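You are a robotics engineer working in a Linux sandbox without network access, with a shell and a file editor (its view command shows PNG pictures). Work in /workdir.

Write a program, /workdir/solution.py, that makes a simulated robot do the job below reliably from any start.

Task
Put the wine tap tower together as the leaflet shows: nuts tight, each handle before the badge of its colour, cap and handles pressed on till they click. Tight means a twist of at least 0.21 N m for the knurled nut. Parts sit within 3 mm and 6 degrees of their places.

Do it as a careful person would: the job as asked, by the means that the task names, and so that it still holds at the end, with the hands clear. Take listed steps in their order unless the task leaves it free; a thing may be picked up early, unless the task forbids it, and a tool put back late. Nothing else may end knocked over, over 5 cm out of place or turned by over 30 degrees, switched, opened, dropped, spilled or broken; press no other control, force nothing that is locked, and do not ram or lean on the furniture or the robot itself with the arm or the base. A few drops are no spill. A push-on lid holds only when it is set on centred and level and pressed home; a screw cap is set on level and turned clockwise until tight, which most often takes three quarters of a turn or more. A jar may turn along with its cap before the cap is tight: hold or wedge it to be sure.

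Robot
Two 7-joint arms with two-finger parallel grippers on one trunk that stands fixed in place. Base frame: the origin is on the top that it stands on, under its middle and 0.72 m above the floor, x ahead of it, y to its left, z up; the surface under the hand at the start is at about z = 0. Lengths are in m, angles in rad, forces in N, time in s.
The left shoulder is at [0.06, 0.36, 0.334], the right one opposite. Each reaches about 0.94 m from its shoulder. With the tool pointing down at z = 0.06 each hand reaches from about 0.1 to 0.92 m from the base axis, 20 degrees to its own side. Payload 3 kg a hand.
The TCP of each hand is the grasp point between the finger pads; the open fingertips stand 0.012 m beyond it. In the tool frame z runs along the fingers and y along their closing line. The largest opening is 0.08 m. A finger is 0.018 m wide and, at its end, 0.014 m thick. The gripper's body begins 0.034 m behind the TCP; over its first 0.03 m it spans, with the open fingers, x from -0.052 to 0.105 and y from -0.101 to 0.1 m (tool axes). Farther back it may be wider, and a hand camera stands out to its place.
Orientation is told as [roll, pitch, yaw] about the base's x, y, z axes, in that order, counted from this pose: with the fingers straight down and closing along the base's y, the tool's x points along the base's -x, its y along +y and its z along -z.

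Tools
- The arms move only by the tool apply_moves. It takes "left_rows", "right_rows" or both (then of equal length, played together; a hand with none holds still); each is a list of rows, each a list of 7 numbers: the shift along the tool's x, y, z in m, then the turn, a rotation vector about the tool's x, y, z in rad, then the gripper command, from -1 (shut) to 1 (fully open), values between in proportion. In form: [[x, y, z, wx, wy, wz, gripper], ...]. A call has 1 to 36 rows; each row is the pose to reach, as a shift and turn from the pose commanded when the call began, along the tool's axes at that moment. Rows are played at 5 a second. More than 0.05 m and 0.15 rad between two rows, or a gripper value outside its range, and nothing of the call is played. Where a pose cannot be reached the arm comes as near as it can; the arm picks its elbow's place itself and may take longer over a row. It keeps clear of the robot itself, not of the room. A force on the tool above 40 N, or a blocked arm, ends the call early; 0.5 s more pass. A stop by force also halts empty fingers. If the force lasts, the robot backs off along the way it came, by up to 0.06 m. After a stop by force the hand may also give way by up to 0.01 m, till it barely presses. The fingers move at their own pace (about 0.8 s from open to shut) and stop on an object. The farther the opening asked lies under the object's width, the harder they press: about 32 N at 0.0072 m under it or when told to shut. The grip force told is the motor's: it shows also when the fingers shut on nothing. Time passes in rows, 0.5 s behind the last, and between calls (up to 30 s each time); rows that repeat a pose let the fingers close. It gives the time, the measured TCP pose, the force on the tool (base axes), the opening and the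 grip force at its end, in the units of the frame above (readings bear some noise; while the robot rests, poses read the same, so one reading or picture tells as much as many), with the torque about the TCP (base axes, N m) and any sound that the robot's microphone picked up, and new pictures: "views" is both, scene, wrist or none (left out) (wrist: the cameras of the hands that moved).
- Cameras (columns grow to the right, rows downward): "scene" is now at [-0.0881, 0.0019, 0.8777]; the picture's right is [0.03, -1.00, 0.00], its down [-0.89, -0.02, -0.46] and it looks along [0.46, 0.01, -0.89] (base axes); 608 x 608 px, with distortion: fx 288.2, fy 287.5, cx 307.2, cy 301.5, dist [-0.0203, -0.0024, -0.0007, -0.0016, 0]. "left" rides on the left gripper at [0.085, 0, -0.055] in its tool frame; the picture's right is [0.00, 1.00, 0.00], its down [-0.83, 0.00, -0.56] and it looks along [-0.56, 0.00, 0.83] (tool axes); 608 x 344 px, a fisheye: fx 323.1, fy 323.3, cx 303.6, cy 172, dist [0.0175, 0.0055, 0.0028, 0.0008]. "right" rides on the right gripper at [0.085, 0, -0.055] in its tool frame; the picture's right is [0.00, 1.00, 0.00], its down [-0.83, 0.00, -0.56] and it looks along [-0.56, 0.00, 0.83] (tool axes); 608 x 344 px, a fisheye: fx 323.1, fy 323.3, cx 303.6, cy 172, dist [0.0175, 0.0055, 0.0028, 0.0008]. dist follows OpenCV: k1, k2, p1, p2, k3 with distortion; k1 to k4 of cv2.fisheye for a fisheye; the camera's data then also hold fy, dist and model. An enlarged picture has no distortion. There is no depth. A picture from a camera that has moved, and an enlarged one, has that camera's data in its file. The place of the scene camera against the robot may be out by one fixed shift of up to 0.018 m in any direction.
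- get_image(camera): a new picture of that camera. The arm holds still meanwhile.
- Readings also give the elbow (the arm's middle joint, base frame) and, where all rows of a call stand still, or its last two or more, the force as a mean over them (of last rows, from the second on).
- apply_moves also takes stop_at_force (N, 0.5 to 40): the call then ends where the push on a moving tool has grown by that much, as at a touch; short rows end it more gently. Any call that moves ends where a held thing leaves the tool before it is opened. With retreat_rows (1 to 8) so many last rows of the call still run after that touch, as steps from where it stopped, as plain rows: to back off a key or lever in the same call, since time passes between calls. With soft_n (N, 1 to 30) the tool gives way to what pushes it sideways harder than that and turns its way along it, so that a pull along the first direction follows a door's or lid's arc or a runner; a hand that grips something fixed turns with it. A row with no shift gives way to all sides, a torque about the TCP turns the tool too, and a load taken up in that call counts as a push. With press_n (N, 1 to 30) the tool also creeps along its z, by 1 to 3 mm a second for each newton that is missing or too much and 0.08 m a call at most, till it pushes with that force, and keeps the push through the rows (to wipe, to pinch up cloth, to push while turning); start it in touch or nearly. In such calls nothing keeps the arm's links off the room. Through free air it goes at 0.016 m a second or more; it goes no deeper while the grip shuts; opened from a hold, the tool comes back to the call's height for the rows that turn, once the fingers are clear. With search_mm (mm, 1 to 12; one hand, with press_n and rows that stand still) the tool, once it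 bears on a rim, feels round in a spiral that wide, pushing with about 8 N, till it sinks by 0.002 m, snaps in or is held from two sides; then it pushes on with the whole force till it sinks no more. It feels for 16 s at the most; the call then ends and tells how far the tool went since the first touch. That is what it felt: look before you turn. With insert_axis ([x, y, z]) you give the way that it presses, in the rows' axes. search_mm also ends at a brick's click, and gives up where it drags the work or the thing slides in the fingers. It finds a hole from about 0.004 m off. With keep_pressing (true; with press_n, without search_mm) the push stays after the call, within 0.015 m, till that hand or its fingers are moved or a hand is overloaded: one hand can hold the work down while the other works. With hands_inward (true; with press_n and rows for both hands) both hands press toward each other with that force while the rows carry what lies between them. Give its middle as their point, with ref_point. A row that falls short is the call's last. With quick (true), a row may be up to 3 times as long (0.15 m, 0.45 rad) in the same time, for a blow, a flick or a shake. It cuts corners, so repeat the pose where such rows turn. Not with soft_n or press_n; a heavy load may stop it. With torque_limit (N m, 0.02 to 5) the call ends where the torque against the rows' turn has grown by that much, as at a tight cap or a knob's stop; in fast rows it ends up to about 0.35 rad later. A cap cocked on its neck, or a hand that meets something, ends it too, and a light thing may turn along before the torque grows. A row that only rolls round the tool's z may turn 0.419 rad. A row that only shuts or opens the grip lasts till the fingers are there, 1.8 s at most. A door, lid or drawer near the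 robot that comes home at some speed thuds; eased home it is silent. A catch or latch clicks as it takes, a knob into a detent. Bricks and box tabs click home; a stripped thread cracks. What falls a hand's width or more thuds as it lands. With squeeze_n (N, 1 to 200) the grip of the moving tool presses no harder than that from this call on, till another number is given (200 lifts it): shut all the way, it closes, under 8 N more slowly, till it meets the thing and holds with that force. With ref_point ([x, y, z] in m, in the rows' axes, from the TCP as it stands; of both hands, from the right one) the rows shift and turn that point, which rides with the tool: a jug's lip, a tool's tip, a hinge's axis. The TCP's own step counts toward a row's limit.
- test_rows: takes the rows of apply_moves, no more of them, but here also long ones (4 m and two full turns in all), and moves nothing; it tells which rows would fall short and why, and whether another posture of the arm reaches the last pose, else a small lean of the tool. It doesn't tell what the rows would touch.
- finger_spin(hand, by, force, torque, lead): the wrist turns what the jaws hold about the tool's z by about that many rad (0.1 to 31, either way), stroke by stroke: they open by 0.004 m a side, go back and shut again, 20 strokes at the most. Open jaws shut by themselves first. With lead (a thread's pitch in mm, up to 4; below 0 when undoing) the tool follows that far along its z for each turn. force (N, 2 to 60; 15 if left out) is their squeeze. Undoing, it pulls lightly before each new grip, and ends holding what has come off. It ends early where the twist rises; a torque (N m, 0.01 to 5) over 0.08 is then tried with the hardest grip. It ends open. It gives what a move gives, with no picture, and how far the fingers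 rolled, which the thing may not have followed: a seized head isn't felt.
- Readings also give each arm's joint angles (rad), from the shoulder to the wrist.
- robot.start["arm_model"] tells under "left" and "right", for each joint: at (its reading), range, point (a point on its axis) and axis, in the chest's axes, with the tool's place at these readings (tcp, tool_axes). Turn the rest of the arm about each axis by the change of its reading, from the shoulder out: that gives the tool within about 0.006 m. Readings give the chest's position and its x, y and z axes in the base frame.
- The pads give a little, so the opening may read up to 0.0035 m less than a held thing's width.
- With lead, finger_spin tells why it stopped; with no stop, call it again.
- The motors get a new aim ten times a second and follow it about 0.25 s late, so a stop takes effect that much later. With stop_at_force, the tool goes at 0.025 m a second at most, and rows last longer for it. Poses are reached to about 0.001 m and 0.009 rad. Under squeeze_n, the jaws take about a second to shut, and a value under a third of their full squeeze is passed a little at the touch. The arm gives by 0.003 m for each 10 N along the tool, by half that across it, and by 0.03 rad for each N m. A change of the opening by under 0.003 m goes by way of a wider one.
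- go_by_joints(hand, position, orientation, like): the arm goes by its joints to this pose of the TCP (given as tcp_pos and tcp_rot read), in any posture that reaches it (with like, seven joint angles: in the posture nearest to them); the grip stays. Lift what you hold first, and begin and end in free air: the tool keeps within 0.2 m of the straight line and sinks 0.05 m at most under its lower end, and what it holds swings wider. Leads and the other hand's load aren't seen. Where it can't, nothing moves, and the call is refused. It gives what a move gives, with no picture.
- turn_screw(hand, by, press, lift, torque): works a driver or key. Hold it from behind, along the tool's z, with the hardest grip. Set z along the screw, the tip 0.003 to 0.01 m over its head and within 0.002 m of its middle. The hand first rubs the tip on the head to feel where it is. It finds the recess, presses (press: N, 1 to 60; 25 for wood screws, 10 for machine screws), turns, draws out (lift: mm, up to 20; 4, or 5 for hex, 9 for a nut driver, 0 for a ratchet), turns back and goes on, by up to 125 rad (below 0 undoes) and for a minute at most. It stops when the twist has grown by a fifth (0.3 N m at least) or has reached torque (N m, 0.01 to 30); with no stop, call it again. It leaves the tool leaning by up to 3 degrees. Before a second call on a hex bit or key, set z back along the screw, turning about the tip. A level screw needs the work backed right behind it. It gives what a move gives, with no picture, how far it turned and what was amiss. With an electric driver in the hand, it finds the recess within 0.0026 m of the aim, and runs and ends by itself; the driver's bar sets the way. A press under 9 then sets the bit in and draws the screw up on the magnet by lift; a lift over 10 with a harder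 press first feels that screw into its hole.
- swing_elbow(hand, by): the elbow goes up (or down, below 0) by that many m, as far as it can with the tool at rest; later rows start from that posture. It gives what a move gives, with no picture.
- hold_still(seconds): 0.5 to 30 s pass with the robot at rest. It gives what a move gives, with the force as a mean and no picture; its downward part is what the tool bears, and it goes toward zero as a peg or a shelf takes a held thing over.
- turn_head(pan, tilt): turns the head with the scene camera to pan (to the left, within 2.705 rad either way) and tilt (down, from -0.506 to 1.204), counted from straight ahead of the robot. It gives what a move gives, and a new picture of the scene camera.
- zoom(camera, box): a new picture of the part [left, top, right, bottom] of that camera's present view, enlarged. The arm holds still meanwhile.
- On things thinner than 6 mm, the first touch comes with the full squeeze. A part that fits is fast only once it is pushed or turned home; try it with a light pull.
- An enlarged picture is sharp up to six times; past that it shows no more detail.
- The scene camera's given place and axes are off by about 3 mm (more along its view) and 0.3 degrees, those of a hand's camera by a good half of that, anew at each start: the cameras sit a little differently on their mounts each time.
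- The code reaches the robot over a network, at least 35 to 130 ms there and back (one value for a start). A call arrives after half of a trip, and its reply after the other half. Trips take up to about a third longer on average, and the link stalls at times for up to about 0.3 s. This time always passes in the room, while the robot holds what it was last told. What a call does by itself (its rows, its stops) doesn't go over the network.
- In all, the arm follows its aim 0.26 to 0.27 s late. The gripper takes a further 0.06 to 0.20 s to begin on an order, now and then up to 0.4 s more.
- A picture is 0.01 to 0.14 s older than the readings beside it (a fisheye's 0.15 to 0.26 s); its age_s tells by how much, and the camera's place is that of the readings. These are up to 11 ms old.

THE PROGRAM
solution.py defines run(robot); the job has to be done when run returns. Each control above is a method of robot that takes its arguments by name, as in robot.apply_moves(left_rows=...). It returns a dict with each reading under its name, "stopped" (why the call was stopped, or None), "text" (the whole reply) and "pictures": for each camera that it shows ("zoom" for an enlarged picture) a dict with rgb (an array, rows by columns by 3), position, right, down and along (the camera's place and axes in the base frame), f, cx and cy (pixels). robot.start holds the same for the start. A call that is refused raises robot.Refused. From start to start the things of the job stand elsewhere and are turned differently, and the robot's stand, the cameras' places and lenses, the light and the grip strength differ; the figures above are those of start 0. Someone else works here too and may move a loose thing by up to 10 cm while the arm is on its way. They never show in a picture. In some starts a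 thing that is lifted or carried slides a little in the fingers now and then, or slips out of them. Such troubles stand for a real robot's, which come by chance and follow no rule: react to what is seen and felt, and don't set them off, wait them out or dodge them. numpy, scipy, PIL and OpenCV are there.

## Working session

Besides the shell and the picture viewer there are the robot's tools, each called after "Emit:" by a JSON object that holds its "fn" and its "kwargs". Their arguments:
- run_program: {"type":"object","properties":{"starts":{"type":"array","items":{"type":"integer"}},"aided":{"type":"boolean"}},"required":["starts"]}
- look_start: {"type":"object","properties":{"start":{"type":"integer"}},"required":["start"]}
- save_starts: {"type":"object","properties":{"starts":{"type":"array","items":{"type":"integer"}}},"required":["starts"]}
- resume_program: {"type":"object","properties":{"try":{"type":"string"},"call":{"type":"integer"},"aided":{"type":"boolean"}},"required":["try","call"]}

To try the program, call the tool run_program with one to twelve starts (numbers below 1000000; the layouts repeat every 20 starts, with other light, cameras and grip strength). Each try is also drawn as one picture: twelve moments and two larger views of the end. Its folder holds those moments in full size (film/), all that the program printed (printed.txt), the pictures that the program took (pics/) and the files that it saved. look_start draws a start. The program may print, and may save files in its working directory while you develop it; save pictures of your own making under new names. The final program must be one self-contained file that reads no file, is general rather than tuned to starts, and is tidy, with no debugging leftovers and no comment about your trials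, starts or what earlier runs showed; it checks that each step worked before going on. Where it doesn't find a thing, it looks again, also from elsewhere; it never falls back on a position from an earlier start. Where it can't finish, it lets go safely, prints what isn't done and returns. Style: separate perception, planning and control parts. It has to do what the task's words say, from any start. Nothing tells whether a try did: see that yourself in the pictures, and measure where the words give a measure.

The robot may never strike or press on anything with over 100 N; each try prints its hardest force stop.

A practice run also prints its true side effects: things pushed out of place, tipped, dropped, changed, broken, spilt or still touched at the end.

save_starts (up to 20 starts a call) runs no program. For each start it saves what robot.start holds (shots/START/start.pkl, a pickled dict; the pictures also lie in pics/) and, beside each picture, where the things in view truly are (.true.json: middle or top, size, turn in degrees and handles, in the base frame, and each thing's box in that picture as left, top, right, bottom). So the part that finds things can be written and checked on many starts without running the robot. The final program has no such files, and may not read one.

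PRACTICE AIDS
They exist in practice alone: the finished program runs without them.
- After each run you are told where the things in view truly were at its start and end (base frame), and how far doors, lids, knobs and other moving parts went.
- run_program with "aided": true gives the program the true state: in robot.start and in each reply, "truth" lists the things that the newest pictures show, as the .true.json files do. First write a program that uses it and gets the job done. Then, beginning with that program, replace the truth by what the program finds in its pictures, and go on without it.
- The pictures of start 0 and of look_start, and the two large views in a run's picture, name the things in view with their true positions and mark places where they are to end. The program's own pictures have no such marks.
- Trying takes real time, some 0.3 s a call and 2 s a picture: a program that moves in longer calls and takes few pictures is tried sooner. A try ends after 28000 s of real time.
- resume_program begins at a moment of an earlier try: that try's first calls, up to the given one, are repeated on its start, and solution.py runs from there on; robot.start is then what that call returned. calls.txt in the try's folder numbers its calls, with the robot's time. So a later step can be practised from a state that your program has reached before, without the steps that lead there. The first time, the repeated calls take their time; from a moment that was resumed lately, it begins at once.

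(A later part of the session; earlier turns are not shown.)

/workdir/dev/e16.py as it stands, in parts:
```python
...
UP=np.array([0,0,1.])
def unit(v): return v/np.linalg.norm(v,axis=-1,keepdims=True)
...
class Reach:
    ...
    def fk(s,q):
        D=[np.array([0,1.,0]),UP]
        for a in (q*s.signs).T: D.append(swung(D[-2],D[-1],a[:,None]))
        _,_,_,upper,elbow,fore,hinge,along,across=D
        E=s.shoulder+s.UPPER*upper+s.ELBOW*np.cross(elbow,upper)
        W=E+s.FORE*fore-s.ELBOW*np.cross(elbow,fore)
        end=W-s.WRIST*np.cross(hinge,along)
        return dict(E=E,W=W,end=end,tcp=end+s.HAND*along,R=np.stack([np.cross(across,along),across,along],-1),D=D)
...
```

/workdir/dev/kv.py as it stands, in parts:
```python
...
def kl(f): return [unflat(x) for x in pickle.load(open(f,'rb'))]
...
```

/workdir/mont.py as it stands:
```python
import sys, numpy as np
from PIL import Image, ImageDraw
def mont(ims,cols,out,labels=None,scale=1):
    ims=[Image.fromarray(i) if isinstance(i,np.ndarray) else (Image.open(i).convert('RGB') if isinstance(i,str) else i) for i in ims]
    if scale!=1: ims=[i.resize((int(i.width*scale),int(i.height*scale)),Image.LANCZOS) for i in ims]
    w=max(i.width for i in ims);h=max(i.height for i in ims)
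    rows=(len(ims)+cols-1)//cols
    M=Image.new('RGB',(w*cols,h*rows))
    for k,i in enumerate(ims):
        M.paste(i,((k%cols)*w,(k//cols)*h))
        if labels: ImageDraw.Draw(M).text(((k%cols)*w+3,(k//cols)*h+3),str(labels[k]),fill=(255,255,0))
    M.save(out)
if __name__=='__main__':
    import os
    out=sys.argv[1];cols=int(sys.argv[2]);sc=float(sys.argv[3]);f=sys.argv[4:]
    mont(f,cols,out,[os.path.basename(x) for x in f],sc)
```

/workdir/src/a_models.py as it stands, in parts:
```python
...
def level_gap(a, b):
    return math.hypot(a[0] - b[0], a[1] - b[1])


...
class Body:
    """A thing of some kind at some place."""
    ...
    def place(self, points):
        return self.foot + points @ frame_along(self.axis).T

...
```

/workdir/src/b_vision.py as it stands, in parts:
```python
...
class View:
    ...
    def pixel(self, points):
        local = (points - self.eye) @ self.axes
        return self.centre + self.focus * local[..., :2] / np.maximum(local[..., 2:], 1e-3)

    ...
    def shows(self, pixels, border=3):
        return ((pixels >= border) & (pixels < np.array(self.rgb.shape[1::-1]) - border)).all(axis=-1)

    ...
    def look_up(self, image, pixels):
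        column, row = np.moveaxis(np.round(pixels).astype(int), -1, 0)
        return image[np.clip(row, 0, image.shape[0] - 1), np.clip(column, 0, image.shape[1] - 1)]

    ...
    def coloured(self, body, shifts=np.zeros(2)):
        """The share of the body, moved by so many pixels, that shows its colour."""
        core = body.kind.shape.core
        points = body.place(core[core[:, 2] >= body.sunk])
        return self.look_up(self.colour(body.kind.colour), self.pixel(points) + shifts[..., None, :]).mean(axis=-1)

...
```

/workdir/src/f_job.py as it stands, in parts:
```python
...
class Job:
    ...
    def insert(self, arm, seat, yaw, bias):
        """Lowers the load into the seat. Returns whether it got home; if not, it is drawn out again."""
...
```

View /workdir/runs/027_start0/film.png

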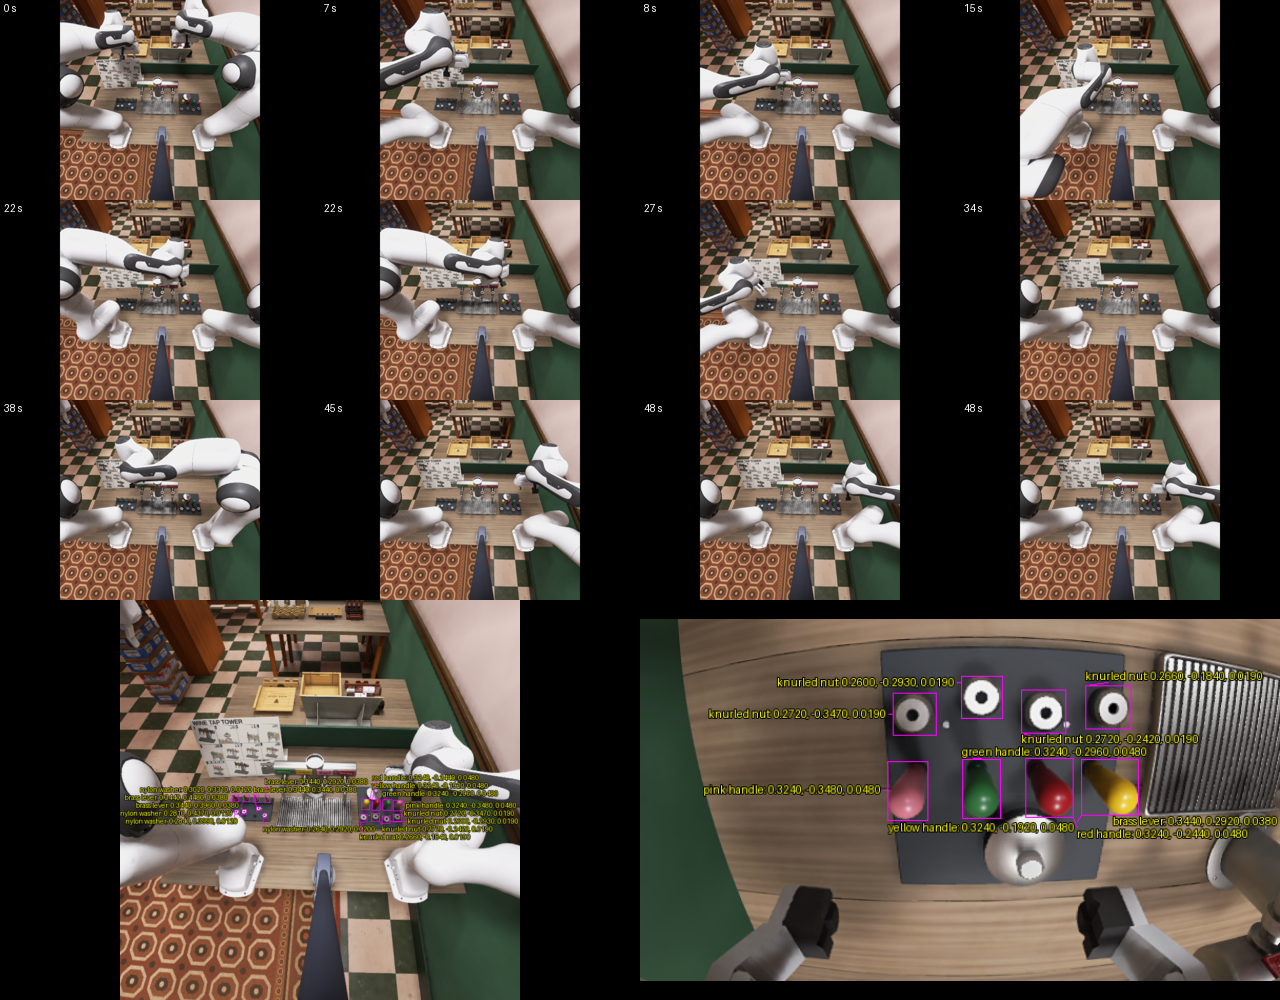

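```bash
cd /workdir; cat > /tmp/ov.py <<'E'
import sys,glob,pickle; sys.path.insert(0,'/workdir/dev')
from e16 import *
s=pickle.load(open('/workdir/shots/0/start.pkl','rb'))
R={h:Reach(s['arm_model'][h],np.array(s['chest position'])) for h in ('left','right')}
f=R['right'].fk(np.array([[0.754, -0.826, -0.66, 2.951, -0.445, 1.155, 0.574]]))
for k in ('E','W','end'): print(k,f[k])
print(np.array([np.broadcast_to(d,(1,3))[0] for d in f['D']]))
def balls(r,q):
    f=r.fk(np.array([q])); _,_,sh,upper,elbow,fore,hinge,along,across=[np.broadcast_to(d,(1,3))[0] for d in f['D']]
    E,W,end=f['E'][0],f['W'][0],f['end'][0]; m=r.signs[0]; S=r.shoulder
    return [(S+0.06*sh,.065),(S-0.06*sh,.065),(S+0.13*upper,.065),(S+0.22*upper,.065),(E+0.05*elbow,.06),(E-0.05*elbow,.06),(W-0.30*fore,.06),(W-0.22*fore,.06),
      (W-0.16*fore+m*0.06*hinge,.05),(W-0.08*fore+m*0.08*hinge,.045),(W+m*0.07*hinge,.06),(W,.055),(end,.052),(end-0.04*along,.05),(end+0.06*along,.05)]
ims=[]
for n in (6,7,12,15):
    p,q=pickle.load(open(f'/workdir/runs/027_start0/p{n}.pkl','rb')); im=p['rgb'].copy()
    Rm=np.stack([p['right'],p['down'],p['along']]); K=np.array([[p['f'],0,p['cx']],[0,p['fy'],p['cy']],[0,0,1]])
    for h in R:
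        for c,r in balls(R[h],q[h]):
            l=Rm@(c-p['position'])
            if l[2]<0.1 or np.hypot(l[0],l[1])/l[2]>1.6: continue
            d=l/np.linalg.norm(l); a=unit(np.cross(d,[0,1,0])); b=np.cross(d,a); t=np.linspace(0,6.3,30)[:,None]
            pts=l+r*(np.cos(t)*a+np.sin(t)*b)
            u=cv2.projectPoints(pts,np.zeros(3),np.zeros(3),K,np.array(p['dist'],float))[0][:,0]
            cv2.polylines(im,[u.astype(np.int32)],True,(255,0,0),1)
    ims.append(im)
cv2.imwrite('/tmp/o.png',np.vstack([np.hstack(ims[:2]),np.hstack(ims[2:])])[...,::-1])
E
python3 /tmp/ov.py
```

```text
E [[-0.043 -0.526  0.596]]
W [[ 0.276 -0.356  0.44 ]]
end [[ 0.349 -0.31   0.425]]
[[ 0.     1.     0.   ]
 [ 0.     0.     1.   ]
 [-0.685  0.729  0.   ]
 [-0.536 -0.503  0.678]
 [-0.238  0.86   0.451]
 [ 0.68   0.479 -0.556]
 [-0.513  0.852  0.106]
 [-0.205 -0.001 -0.979]
 [ 0.021  1.    -0.006]]
```

View /tmp/o.png

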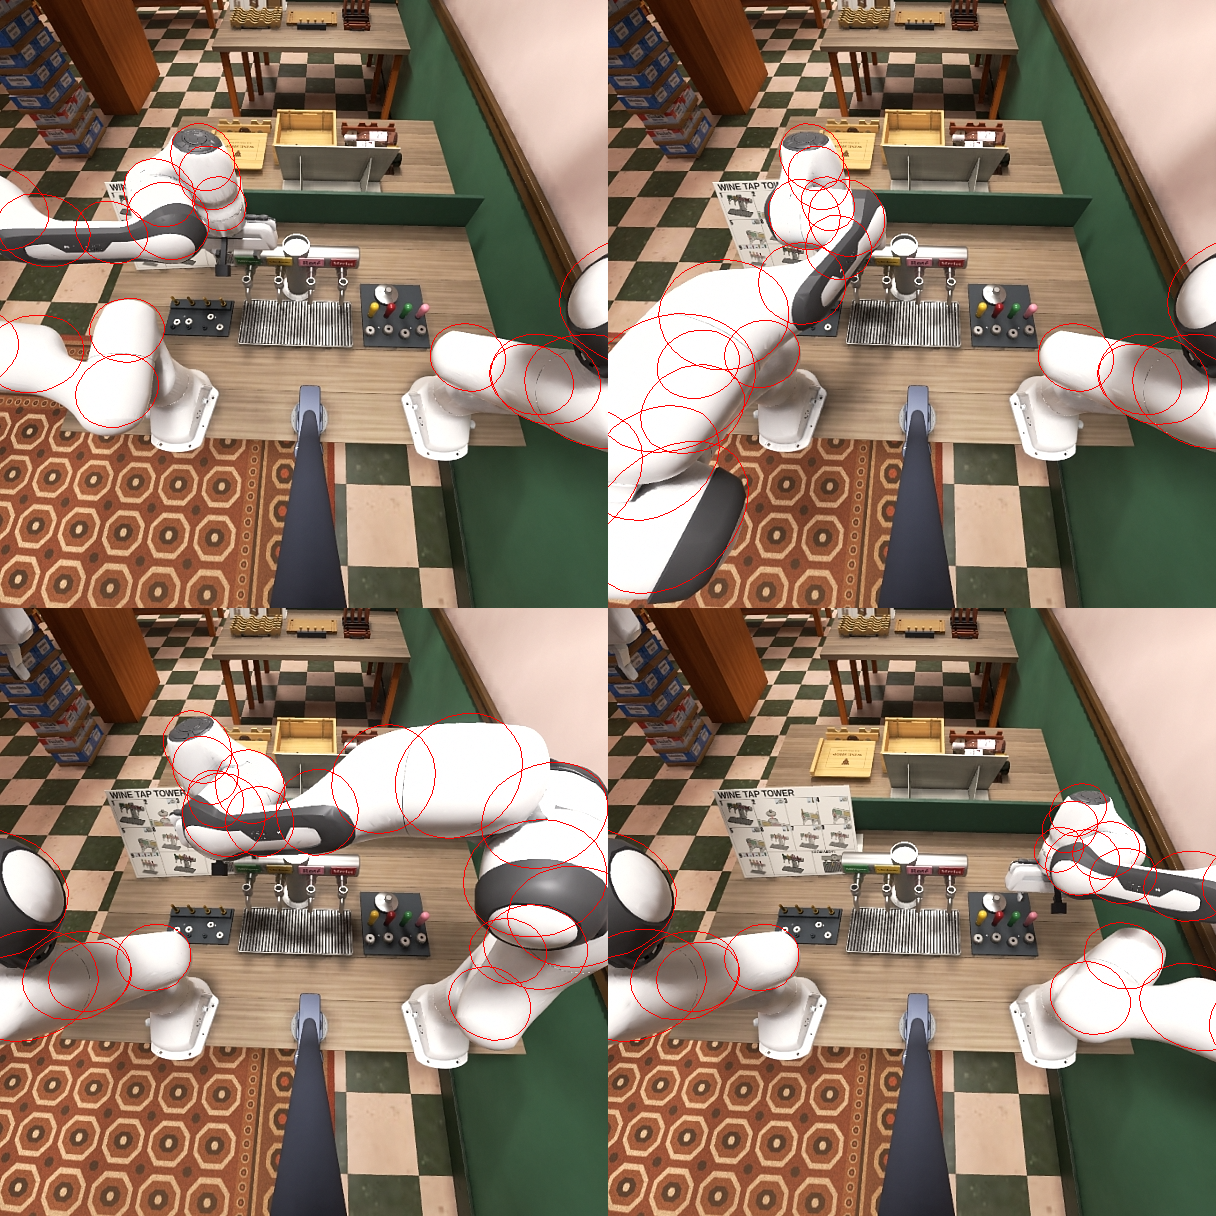

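```bash
cd /workdir; cat > /tmp/w.py <<'E'
import pickle,numpy as np,cv2
ims=[]
for n in range(20):
    s=pickle.load(open(f'shots/{n}/start.pkl','rb')); p=s['pictures']['scene']
    Rm=np.stack([p['right'],p['down'],p['along']]); K=np.array([[p['f'],0,p['cx']],[0,p['fy'],p['cy']],[0,0,1]])
    X,Y=np.meshgrid(np.linspace(0.9,-0.3,240),np.linspace(0.8,-0.8,320),indexing='ij')
    P=np.stack([X,Y,0*X],-1).reshape(-1,3); l=(P-p['position'])@Rm.T
    u=cv2.projectPoints(l,np.zeros(3),np.zeros(3),K,np.array(p['dist'],float))[0].reshape(240,320,2).astype(np.float32)
    im=cv2.remap(p['rgb'],u,None,cv2.INTER_LINEAR)
    for y in(0.6,-0.6): cv2.line(im,(int((0.8-y)*200),0),(int((0.8-y)*200),239),(0,255,255),1)
    cv2.putText(im,str(n),(3,18),0,0.6,(255,0,0),2); ims.append(im)
    print(n,np.round(s['arm_model']['left']['point'][1],3),s['chest position'],s['left_tcp_pos'],s['right_tcp_pos'],s['left_elbow'],s['right_elbow'])
cv2.imwrite('/tmp/o.png',np.vstack([np.hstack(ims[i:i+4]) for i in range(0,20,4)])[...,::-1])
E
python3 /tmp/w.py | cut -c1-200 | head -8
```

```text
0 [0.06 0.36 0.  ] [-0.0001, -0.0001, 0.334] [0.5493, 0.2799, 0.3736] [0.6378, -0.1514, 0.4121] [0.0829, 0.3542, 0.659] [0.1864, -0.318, 0.6308]
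1 [0.06 0.36 0.  ] [0.0, -0.0001, 0.334] [0.5888, 0.3508, 0.3527] [0.63, -0.2293, 0.4441] [0.1194, 0.3583, 0.6548] [0.1619, -0.3385, 0.6428]
2 [0.06 0.36 0.  ] [0.0001, -0.0, 0.3338] [0.5933, 0.367, 0.4477] [0.5158, -0.1486, 0.4393] [0.1131, 0.3608, 0.6592] [0.0757, -0.3449, 0.6589]
3 [0.06 0.36 0.  ] [0.0001, 0.0001, 0.334] [0.5616, 0.2815, 0.4511] [0.6517, -0.213, 0.3665] [0.0857, 0.35, 0.6602] [0.1913, -0.334, 0.6328]
4 [0.06 0.36 0.  ] [-0.0, 0.0001, 0.3339] [0.5071, 0.3681, 0.3864] [0.6066, -0.1856, 0.4501] [0.0312, 0.3614, 0.6557] [0.151, -0.3307, 0.6487]
5 [0.06 0.36 0.  ] [-0.0002, 0.0001, 0.334] [0.5194, 0.2725, 0.3686] [0.4822, -0.1873, 0.3886] [0.0529, 0.3514, 0.6598] [0.0378, -0.3503, 0.6613]
6 [0.06 0.36 0.  ] [-0.0, -0.0, 0.3339] [0.4707, 0.3363, 0.3838] [0.6163, -0.197, 0.4274] [-0.0035, 0.3657, 0.6549] [0.1537, -0.3337, 0.645]
7 [0.06 0.36 0.  ] [0.0001, 0.0, 0.3341] [0.4189, 0.297, 0.3499] [0.6529, -0.2156, 0.3837] [-0.0467, 0.3735, 0.644] [0.1891, -0.3341, 0.633]
```

View /tmp/o.png

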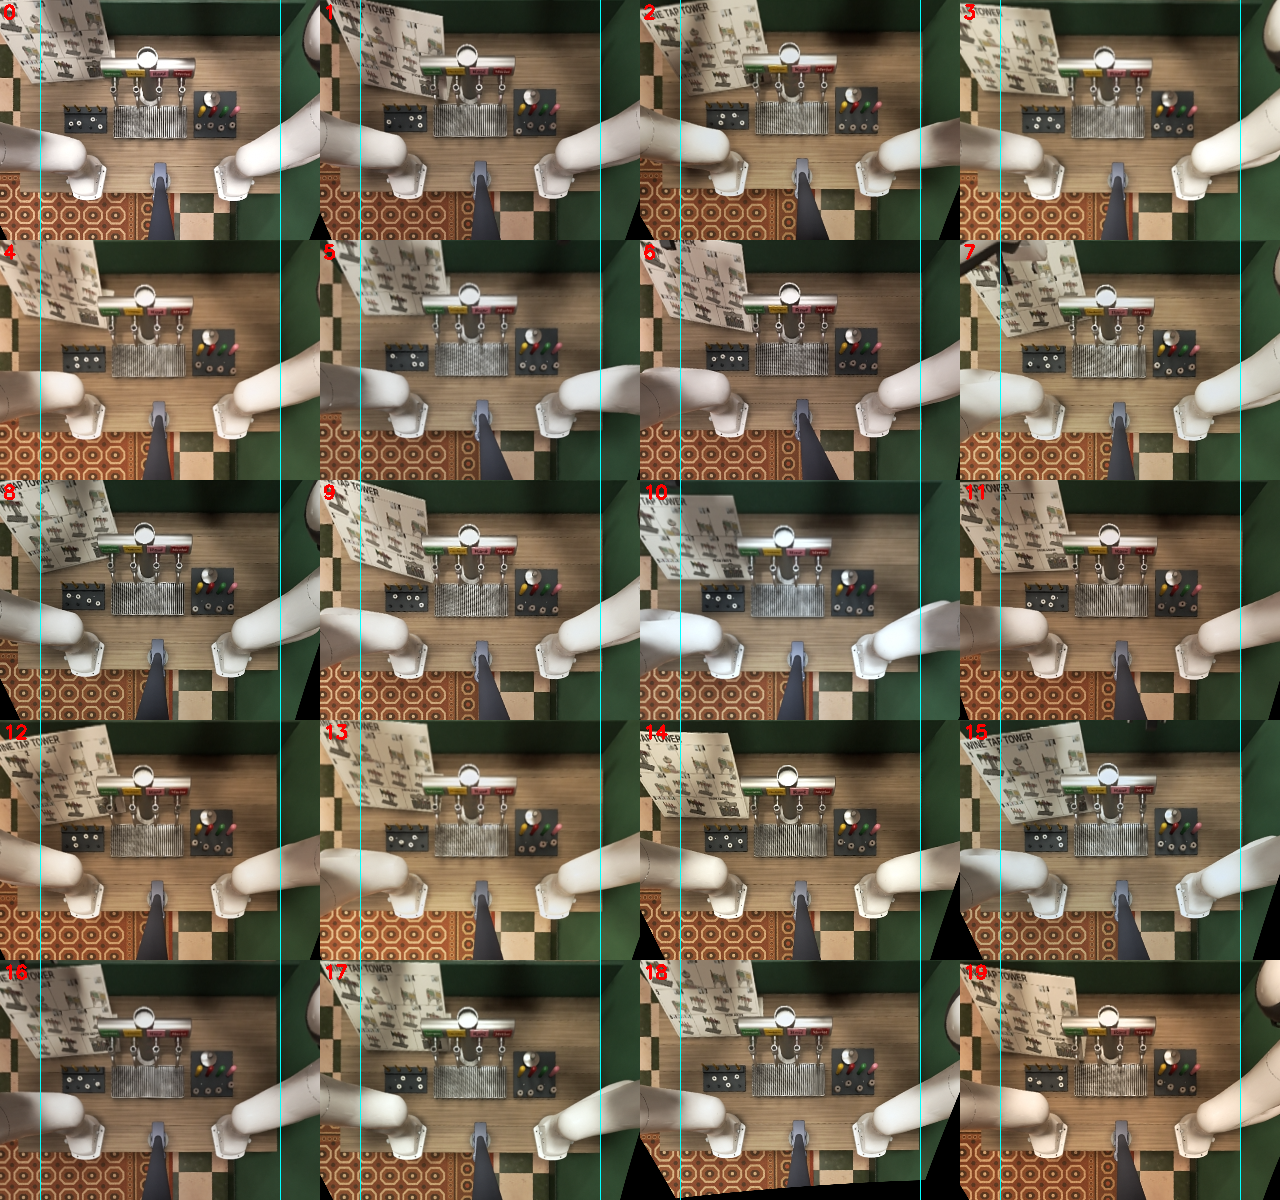

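```bash
cd /workdir; grep -vE "^\s*$" runs/026_start2/printed.txt | grep -n "choose.*washer" | head -3; grep -vE "^\s*$" runs/026_start2/printed.txt | awk '/choose.*washer/{c++} c>=1' | grep -vE "roll|      (nut|lever|.*handle|cap)|test:" | cut -c1-190 | awk '/done: the lever of tap 4/{f=1} f' | head -60
```

```text
40:[ 145  228.7] choose left washer [0.3   0.39  0.024 0.4   0.3  ] cost 0.77 yaw 0.00 2.9s [ 0.2 -0.6  0.3  2.8  0.3  1.1  0.4]
52:[ 167  253.4] choose left washer [0.264 0.395 0.031 0.    0.5  ] cost 0.94 yaw 0.00 3.4s [-0.  -0.5  0.1  2.5  0.   1.6  0. ]
89:[ 353  571.2] choose right washer [0.303 0.332 0.02  0.    0.   ] cost 0.61 yaw 0.00 3.7s [ 1.3 -0.4 -0.4  2.6 -0.5  1.   2. ]
done: the lever of tap 4
[ 353  571.2] choose right washer [0.303 0.332 0.02  0.    0.   ] cost 0.61 yaw 0.00 3.7s [ 1.3 -0.4 -0.4  2.6 -0.5  1.   2. ]
[ 358  584.8]   again washer [303.5, 332.0, 12.6] tilt 0.0 sc 0.93 | err [-0.5, -1.0, 0.6] ttilt 0 moved [0.0, 0.4, 1.5]
[ 373  604.0]   inhand washer [336.5, 93.4, 271.7] tilt 1.6 sc 0.67 | err [2.5, -0.6, -1.3] ttilt 0 d [2.7, -0.5, -1.7]
[ 376  609.2]   feel True tcp [332.2, 93.9, 254.3] foot [334.2, 93.5, 239.5] F [0.6, 0.0, -0.7] w 0.0194
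[ 377  626.5]   press 4 {'search_mm': 3} foot [334.4, 91.7, 239.8] F [0.5, -0.1, 6.1]
[ 378  643.5]   press 4 {'search_mm': 5} foot [337.2, 94.2, 202.6] F [-0.1, 0.0, 1.1]
[ 382  647.2]   mounted washer [333.7, 93.0, 208.0] tilt 0.2 sc 0.83 | err [-0.3, -1.0, -0.0] ttilt 0 d [-0.1, -0.2, -0.0]
done: the washer of tap 2
[ 383  647.2] choose right washer [0.263 0.291 0.028 0.98  0.3  ] cost 0.75 yaw 0.98 2.4s [ 1.1  0.  -0.1  2.2  0.1  0.9  1. ]
[ 388  657.7]   again None moved None
  the washer is no longer where it was
[ 400  674.9] survey [263.1, 290.7, 18.5] 11.0s
[ 400  674.9]       washer [263.7, 291.7, 21.0] tilt 0.0 sc 1.08 | err [-0.3, -0.3, 1.0] ttilt 0
[ 400  674.9]       washer [300.4, 390.2, 12.4] tilt 0.0 sc 1.07 | err [0.4, 0.2, 0.4] ttilt 0
[ 400  674.9]       washer [218.4, 212.3, 12.3] tilt 87.2 sc 0.85 | err [-45.6, -79.7, -7.7] ttilt 0
[ 400  674.9]       washer [219.3, 187.8, 24.5] tilt 84.2 sc 0.81 | err [-44.7, -104.2, 4.5] ttilt 0
[ 401  674.9] choose left washer [0.301 0.39  0.024 0.    0.3  ] cost 0.91 yaw 0.00 3.5s [ 0.2 -0.5  0.1  2.6  0.2  1.6  0.2]
[ 407  695.9]   again None moved None
  the washer is no longer where it was
[ 415  702.9] survey [300.4, 390.2, 12.4] 10.6s
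[ 415  702.9]       washer [279.6, 331.0, 13.2] tilt 13.4 sc 1.08 | err [-0.4, -1.0, 1.2] ttilt 0
[ 415  702.9]       washer [263.0, 291.1, 20.1] tilt 9.0 sc 1.07 | err [-1.0, -0.9, 0.1] ttilt 0
[ 415  702.9]       washer [218.4, 212.3, 12.3] tilt 87.2 sc 0.85 | err [-45.6, -79.7, -7.7] ttilt 0
[ 415  702.9]       washer [364.3, 218.5, 19.9] tilt 88.1 sc 0.81 | err [100.3, -73.5, -0.1] ttilt 0
[ 417  719.5] choose right washer [0.263 0.292 0.03  1.086 0.3  ] cost 1.06 yaw 0.60 3.8s [ 0.7 -0.6 -0.6  1.5 -0.3  2.1  0. ]
[ 422  729.5]   again None moved None
  the washer is no longer where it was
[ 435  747.2] survey [263.0, 291.1, 20.1] 9.6s
[ 435  747.2]       washer [263.8, 291.5, 21.8] tilt 0.0 sc 1.07 | err [-0.2, -0.5, 1.8] ttilt 0
[ 435  747.2]       washer [280.2, 331.2, 13.7] tilt 0.0 sc 1.07 | err [0.2, -0.8, 1.7] ttilt 0
[ 435  747.2]       washer [217.4, 216.5, 11.9] tilt 89.4 sc 0.80 | err [-46.6, -75.5, -8.1] ttilt 0
[ 436  747.2] choose left washer [0.281 0.332 0.025 0.4   0.4  ] cost 0.92 yaw -0.20 3.8s [ 0.1 -0.6  0.2  2.6  0.2  1.6  0.2]
[ 442  767.3]   again washer [280.3, 331.3, 12.4] tilt 0.0 sc 0.97 | err [0.3, -0.7, 0.4] ttilt 0 moved [0.1, 0.1, -1.3]
[ 448  774.3]    > stopped in row 8 (left hand): the force on the tool passed its limit at 40 N (the readings are from after the stop); the commanded pose is now the measured one
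[ 448  774.3]   feel True tcp [280.4, 331.8, 33.0] foot None F [0.6, -0.2, -0.2] w 0.0266
  the fingers met something on their way round the washer
[ 457  781.6] survey [280.3, 331.3, 12.4] 10.0s
[ 457  781.6]       washer [263.4, 291.3, 19.9] tilt 0.0 sc 1.08 | err [-0.6, -0.7, -0.1] ttilt 0
[ 457  781.6]       washer [280.0, 331.1, 12.5] tilt 0.0 sc 1.07 | err [0.0, -0.9, 0.5] ttilt 0
[ 457  781.6]       washer [230.9, 226.1, 40.1] tilt 89.3 sc 0.68 | err [-33.1, -65.9, 20.1] ttilt 0
[ 458  781.6] choose left washer [0.281 0.331 0.024 0.4   0.4  ] cost 0.91 yaw -0.20 3.8s [ 0.  -0.5  0.2  2.6  0.2  1.6  0.1]
[ 463  800.4]   again washer [280.4, 331.2, 12.2] tilt 0.0 sc 0.96 | err [0.4, -0.8, 0.2] ttilt 0 moved [0.3, 0.1, -0.4]
[ 465  804.2]   feel True tcp [281.1, 332.1, 32.7] foot None F [1.1, 0.1, 0.3] w 0.0266
  the fingers met something on their way round the washer
[ 474  811.8] survey [280.4, 331.2, 12.2] 10.0s
[ 474  811.8]       washer [280.2, 331.4, 13.5] tilt 0.0 sc 1.08 | err [0.2, -0.6, 1.5] ttilt 0
[ 474  811.8]       washer [263.6, 291.0, 22.0] tilt 9.9 sc 1.08 | err [-0.4, -1.0, 2.0] ttilt 0
[ 475  811.8] choose left washer [0.281 0.332 0.025 0.4   0.4  ] cost 0.88 yaw -0.20 3.5s [-0.  -0.5  0.2  2.6  0.2  1.6  0.1]
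[ 480  830.2]   again washer [280.4, 331.4, 12.5] tilt 0.0 sc 0.97 | err [0.4, -0.6, 0.5] ttilt 0 moved [0.2, -0.0, -1.0]
[ 483  834.8]   feel True tcp [281.1, 331.6, 32.7] foot None F [0.2, 0.1, 3.9] w 0.0266
  the fingers met something on their way round the washer
Traceback (most recent call last):
  File "solution.py", line 1666, in run
    try: _run(robot)
  File "solution.py", line 1560, in run
    Job(robot).run()
  File "solution.py", line 1553, in run
    fit()
  File "solution.py", line 1547, in <lambda>
```

```bash
cd /workdir; grep -vE "^\s*$" runs/026_start2/printed.txt | head -24 | cut -c1-150; cd runs/026_start2; ls | grep -E "d0(38|42|44)"; python3 ../../mont.py /tmp/o.png 3 0.7 d0388_again.jpg d0422_again.jpg d0442_again.jpg d0463_again.jpg d0400_survey.jpg d0415_survey.jpg
```

```text
[  27   37.6] calib [-1.3, -0.1, -0.4, 1.7, 3.1, 3.9] [334.0, 181.3, 204.0]
[  50   71.8] calib [-0.4, 0.2, -3.0, -0.2, 6.0, -4.4] [334.0, -82.6, 204.0]
[  62   91.3] tower [[334.0, 181.3, 204.0], [333.8, 93.2, 204.0], [334.1, 5.3, 204.0], [334.0, -82.6, 204.0]] [433.7, 49.3, 232.0] ['green', 'yellow',
[  75  115.8] survey [316.5, 358.9, 24.8] 6.6s
[  75  115.8]       washer [263.3, 290.9, 21.6] tilt 15.8 sc 1.08 | err [-0.7, -1.1, 1.6] ttilt 0
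[  75  115.8]       washer [263.6, 395.8, 21.5] tilt 14.2 sc 1.08 | err [-0.4, -0.2, 1.5] ttilt 0
[  75  115.8]       washer [299.9, 389.7, 13.3] tilt 0.0 sc 1.07 | err [-0.1, -0.3, 1.3] ttilt 0
[  75  115.8]       washer [303.3, 331.4, 12.9] tilt 10.0 sc 1.05 | err [-0.7, -1.6, 0.9] ttilt 0
[  75  115.8]       lever [343.8, 395.2, 37.6] tilt 0.0 sc 0.91 | err [-0.2, -0.8, -0.4] ttilt 0
[  75  115.8]       lever [344.0, 447.3, 37.1] tilt 0.0 sc 0.91 | err [0.0, -0.7, -0.9] ttilt 0
[  85  132.7] survey [331.5, -286.7, 33.5] 5.1s
[  85  132.7]       cap [401.7, -250.3, 30.2] tilt 0.0 sc 1.04
[  85  132.7]       pink handle [324.6, -348.0, 47.3] tilt 0.0 sc 1.04 | err [0.6, 0.0, -0.7] ttilt 0
[  85  132.7]       yellow handle [323.5, -192.7, 47.5] tilt 0.0 sc 0.99 | err [-0.5, -0.7, -0.5] ttilt 0
[  85  132.7]       red handle [323.5, -244.8, 48.9] tilt 0.0 sc 0.99 | err [-0.5, -0.8, 0.9] ttilt 0
[  85  132.7]       nut [240.2, -357.6, 18.4] tilt 0.0 sc 0.95 | err [0.2, -1.6, -0.6] ttilt 0
[  85  132.7]       nut [243.8, -299.8, 19.1] tilt 0.0 sc 0.94 | err [-0.2, -0.8, 0.1] ttilt 0
[  85  132.7]       green handle [324.2, -296.6, 48.2] tilt 0.0 sc 0.90 | err [0.2, -0.6, 0.2] ttilt 0
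[  85  132.7]       nut [240.1, -246.6, 19.9] tilt 0.0 sc 0.90 | err [0.1, -0.6, 0.9] ttilt 0
[  85  132.7]       nut [243.5, -192.6, 19.5] tilt 0.0 sc 0.89 | err [-0.5, -0.6, 0.5] ttilt 0
[  86  132.7] choose right cap [ 0.402 -0.25   0.046  0.     0.2  ] cost 0.52 yaw 0.00 3.5s [ 0.2 -0.4 -0.1  2.4  0.   1.5  0.1]
[  90  146.5]   again cap [401.9, -250.6, 30.6] tilt 0.0 sc 0.88 moved [0.2, -0.3, 0.4]
[ 100  162.7]   inhand cap [434.3, 48.9, 278.3] tilt 0.6 sc 0.78 d [-0.3, -0.8, -0.4]
[ 104  169.1]   feel True tcp [434.6, 50.0, 259.9] foot [433.7, 49.1, 222.3] F [-0.4, -0.4, 0.1] w 0.0231
d0382_mounted.jpg
d0388_again.jpg
d0422_again.jpg
d0442_again.jpg
```

View /tmp/o.png

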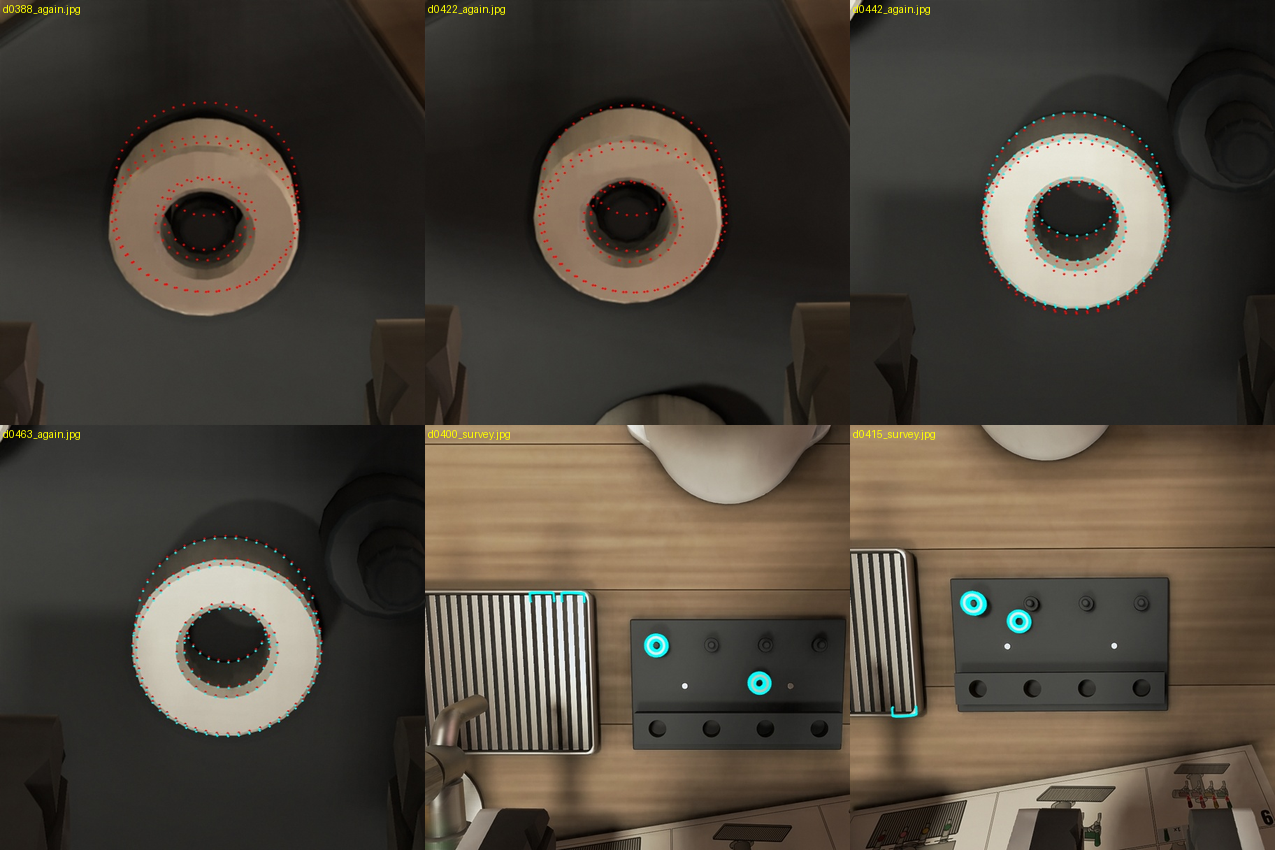

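```bash
cd /workdir; cat dev/kv.py; for s in 1 2 3 5 7 13; do echo $s $(grep -m12 -E "^\[ *[0-9]+ +[0-9.]+\]       lever" runs/026_start$s/printed.txt | head -4 | awk '{for(i=1;i<=NF;i++) if($i=="sc") printf "%s ", $(i+1)}') $(grep -m1 -A9 survey runs/026_start$s/printed.txt | grep -c lever); done; cd runs/026_start2; python3 ../../mont.py /tmp/o.png 2 1 d0075_survey.jpg ../026_start5/d00*_survey.jpg
```

```text
import sys,pickle,glob,time
sys.path.insert(0,'/workdir')
exec(''.join(open(f).read() for f in sorted(glob.glob('/workdir/src/[a-e]_*.py'))))
from mont import mont
np.set_printoptions(precision=4,suppress=True,linewidth=200)
BYNAME={k.name:k for k in (*KINDS,TAP,COLUMN)}
NOSCREEN=[]
def unflat(x):
    if isinstance(x,tuple) and x and isinstance(x[0],str):
        if x[0]=='B': return Body(BYNAME[x[1]],x[2],x[3],x[4],x[5])
        if x[0]=='V':
            _,png,f,c,eye,axes,pos,ax,w=x
            v=View(dict(rgb=cv2.imdecode(png,1),f=f,cx=c[0],cy=c[1],position=eye,right=axes[:,0],down=axes[:,1],along=axes[:,2]),np.zeros(6),[behind_fingers(pos,ax,w)])
            v.hand=(pos,ax,w); return v
    if isinstance(x,list): return [unflat(y) for y in x]
    return x
def kl(f): return [unflat(x) for x in pickle.load(open(f,'rb'))]
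def ld(d,n,err=np.zeros(6)):
    p=pickle.load(open(f'{d}/{n}.pkl','rb')); v=View(p,err,NOSCREEN); v.st=p['st']; return v
def draw(v,bodies,im=None,label=True):
    im=v.rgb.copy() if im is None else im
    for b in bodies:
        if b is None: continue
        pts,n=v.outline(b)
        for u in v.pixel(pts): cv2.circle(im,tuple(int(round(x*8)) for x in u),6,(0,255,255),-1,cv2.LINE_AA,3)
        u=v.pixel(b.middle)
        if label: cv2.putText(im,f'{b.kind.name[:6]} {b.score:.2f}',(int(u[0])-25,int(u[1])-18),0,0.45,(255,60,255),1,cv2.LINE_AA)
    return im
def sheet(ims,cols,out='/tmp/m.png',scale=1):
    ims=[cv2.resize(i,None,fx=scale,fy=scale,interpolation=cv2.INTER_AREA) if scale!=1 else i for i in ims]
    h,w=max(i.shape[0] for i in ims),max(i.shape[1] for i in ims)
    S=np.zeros((h*math.ceil(len(ims)/cols),w*cols,3),np.uint8)
    for k,i in enumerate(ims): S[k//cols*h:k//cols*h+i.shape[0],k%cols*w:k%cols*w+i.shape[1]]=i
    cv2.imwrite(out,S[...,::-1])
def mm(v): return np.round(np.asarray(v)*1000,1).tolist()
DIRS=sorted(glob.glob('/workdir/runs/020_*'))
1 1.00 1.00 0.98 0.96 4
2 0.91 0.91 0.94 0.93 2
3 0.98 0.98 0.95 0.94 0
5 0.96 0.96 0.95 0.93 4
7 0.99 0.96 0.95 0.92 4
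13 0.96 0.94 0.90 0.87 4
```

View /tmp/o.png

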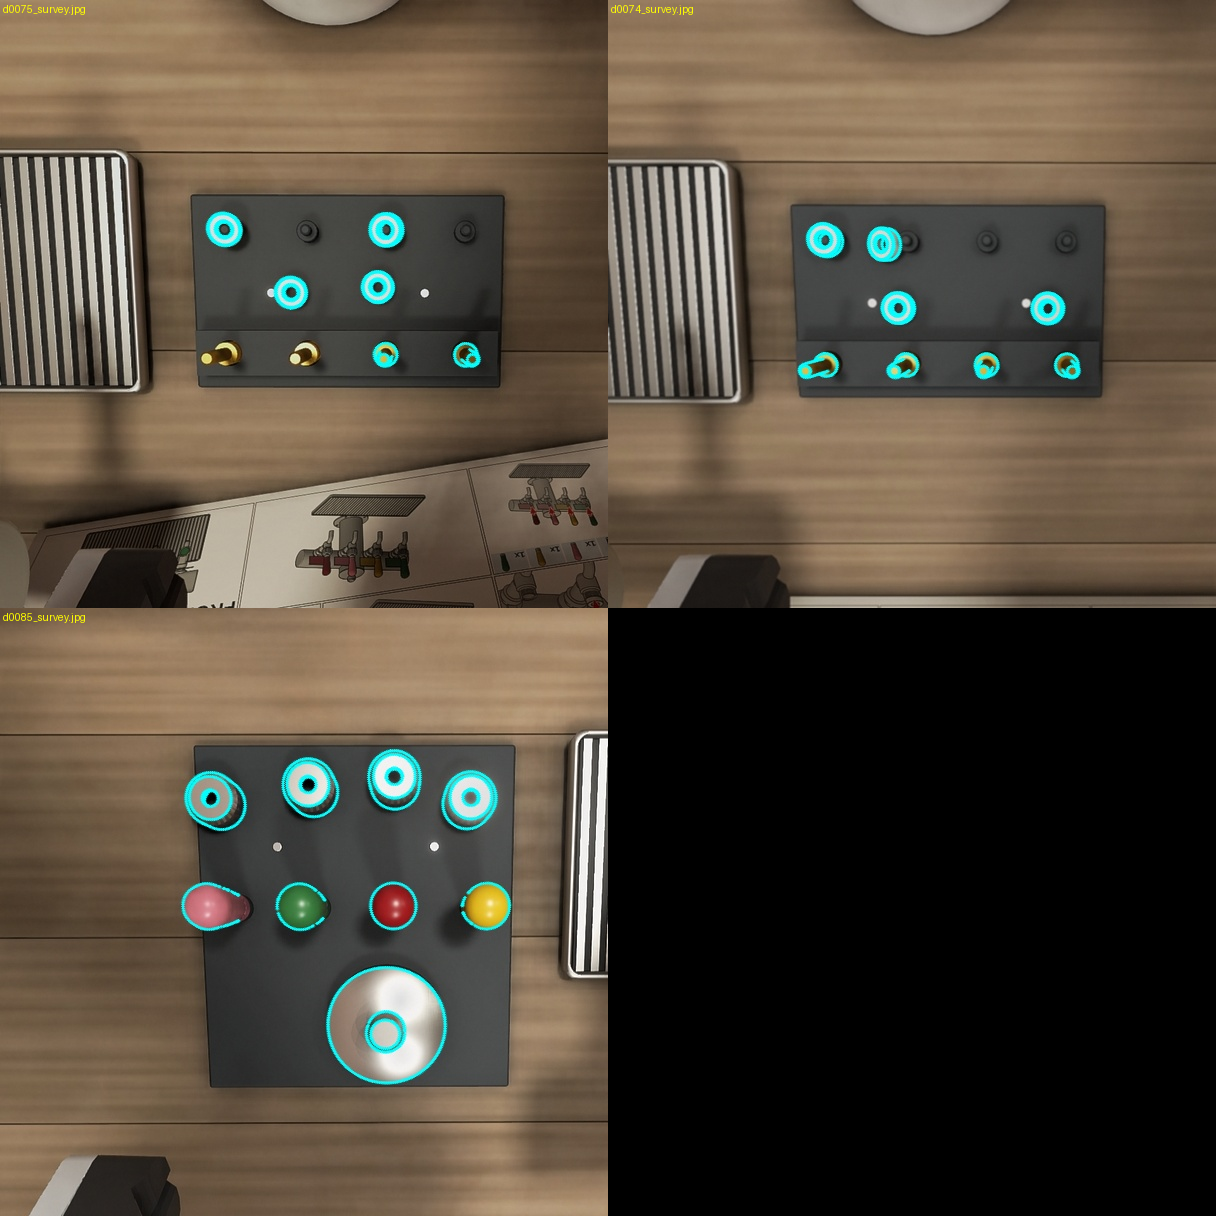

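```bash
cd /workdir; cat > /tmp/c.py <<'E'
exec(open('/workdir/dev/kv.py').read())
def kind_of(n):
    for k,v in (('lever',LEVER),('washer',WASHER),('nut',NUT)):
        if k in n: return v
    return HANDLES[n.split()[0]] if 'handle' in n else None
st={}
for f in sorted(glob.glob('runs/02[1-6]_*/k*_survey.pkl')+glob.glob('runs/02[1-6]_*/k*_again.pkl')+glob.glob('runs/02[1-6]_*/k*_mounted.pkl')):
    d=kl(f); views=d[0] if 'survey' in f else [d[1]]
    tag=f.split('_')[-1][:-4]
    for t in d[-1] or []:
        k=kind_of(t['name'])
        if k is None or t.get('tilt',0)>5: continue
        b=Body(k,np.array(t['centre'])-UP*k.shape.height/2,sunk=k.sunk)
        if tag!='survey' and (k is not d[0].kind or level_gap(b.foot,d[0].foot)>0.01): continue
        if tag=='survey' and b.foot[2]>0.1: continue
        for v in views:
            if not v.shows(v.pixel(b.middle),30): continue
            hsv=cv2.cvtColor(cv2.GaussianBlur(v.rgb,(0,0),1).astype(np.float32)/255,cv2.COLOR_RGB2HSV)
            c=k.shape.core; p=v.look_up(hsv,v.pixel(b.place(c[c[:,2]>=b.sunk]))); p[:,0]=(p[:,0]+90)%360-90
            st.setdefault((k.name,tag),[]).append([*np.median(p,axis=0),v.coloured(b)])
for k,a in sorted(st.items()):
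    a=np.array(a); print(k,len(a),*[f"{n} {np.round(np.percentile(a[:,i],[0,5,50,95,100]),2 if i else 0).tolist()}" for i,n in enumerate(('H','S','V','sh'))])
E
python3 /tmp/c.py
```

```text
('green handle', 'survey') 18 H [109.0, 110.0, 122.0, 130.0, 130.0] S [0.48, 0.49, 0.52, 0.54, 0.55] V [0.36, 0.39, 0.45, 0.51, 0.55] sh [0.89, 0.92, 0.96, 1.0, 1.0]
('lever', 'again') 26 H [34.0, 35.0, 38.0, 40.0, 40.0] S [0.8, 0.8, 0.84, 0.87, 0.88] V [0.28, 0.29, 0.35, 0.42, 0.49] sh [0.6, 0.63, 0.77, 0.97, 1.0]
('lever', 'mounted') 23 H [32.0, 33.0, 35.0, 36.0, 37.0] S [0.62, 0.62, 0.79, 0.85, 0.85] V [0.31, 0.32, 0.38, 0.48, 0.57] sh [0.5, 0.54, 0.63, 0.96, 0.97]
('lever', 'survey') 86 H [35.0, 36.0, 39.0, 48.0, 51.0] S [0.1, 0.56, 0.74, 0.85, 0.88] V [0.2, 0.26, 0.47, 0.75, 0.84] sh [0.17, 0.43, 0.97, 1.0, 1.0]
('nut', 'again') 6 H [30.0, 31.0, 34.0, 74.0, 85.0] S [0.04, 0.07, 0.21, 0.33, 0.35] V [0.38, 0.42, 0.57, 0.73, 0.73] sh [0.68, 0.68, 0.72, 0.8, 0.8]
('nut', 'mounted') 12 H [31.0, 31.0, 34.0, 38.0, 40.0] S [0.14, 0.16, 0.26, 0.35, 0.36] V [0.27, 0.3, 0.42, 0.56, 0.56] sh [0.62, 0.64, 0.82, 0.9, 0.9]
('nut', 'survey') 72 H [12.0, 16.0, 40.0, 207.0, 210.0] S [0.02, 0.02, 0.09, 0.24, 0.35] V [0.36, 0.39, 0.52, 0.68, 0.74] sh [0.62, 0.75, 0.88, 0.98, 1.0]
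('pink handle', 'survey') 18 H [-18.0, -18.0, -6.0, 2.0, 3.0] S [0.33, 0.34, 0.43, 0.48, 0.49] V [0.63, 0.69, 0.82, 0.93, 0.97] sh [0.85, 0.85, 0.98, 1.0, 1.0]
('red handle', 'survey') 18 H [-3.0, -3.0, -0.0, 2.0, 3.0] S [0.74, 0.74, 0.77, 0.81, 0.82] V [0.42, 0.43, 0.53, 0.66, 0.71] sh [0.65, 0.66, 0.74, 0.89, 0.91]
('washer', 'again') 26 H [26.0, 29.0, 36.0, 48.0, 50.0] S [0.01, 0.08, 0.13, 0.29, 0.32] V [0.46, 0.48, 0.73, 0.95, 0.98] sh [0.02, 0.18, 0.78, 0.96, 0.97]
('washer', 'mounted') 13 H [25.0, 26.0, 35.0, 40.0, 43.0] S [0.05, 0.06, 0.21, 0.32, 0.33] V [0.35, 0.41, 0.55, 0.7, 0.76] sh [0.18, 0.34, 0.55, 0.66, 0.67]
('washer', 'survey') 127 H [39.0, 40.0, 46.0, 120.0, 184.0] S [0.01, 0.02, 0.05, 0.12, 0.13] V [0.68, 0.73, 0.86, 0.98, 0.99] sh [0.7, 0.77, 0.93, 1.0, 1.0]
('yellow handle', 'survey') 18 H [38.0, 39.0, 43.0, 48.0, 48.0] S [0.78, 0.79, 0.84, 0.87, 0.87] V [0.55, 0.55, 0.72, 0.9, 0.95] sh [0.72, 0.72, 0.86, 0.91, 0.93]
```

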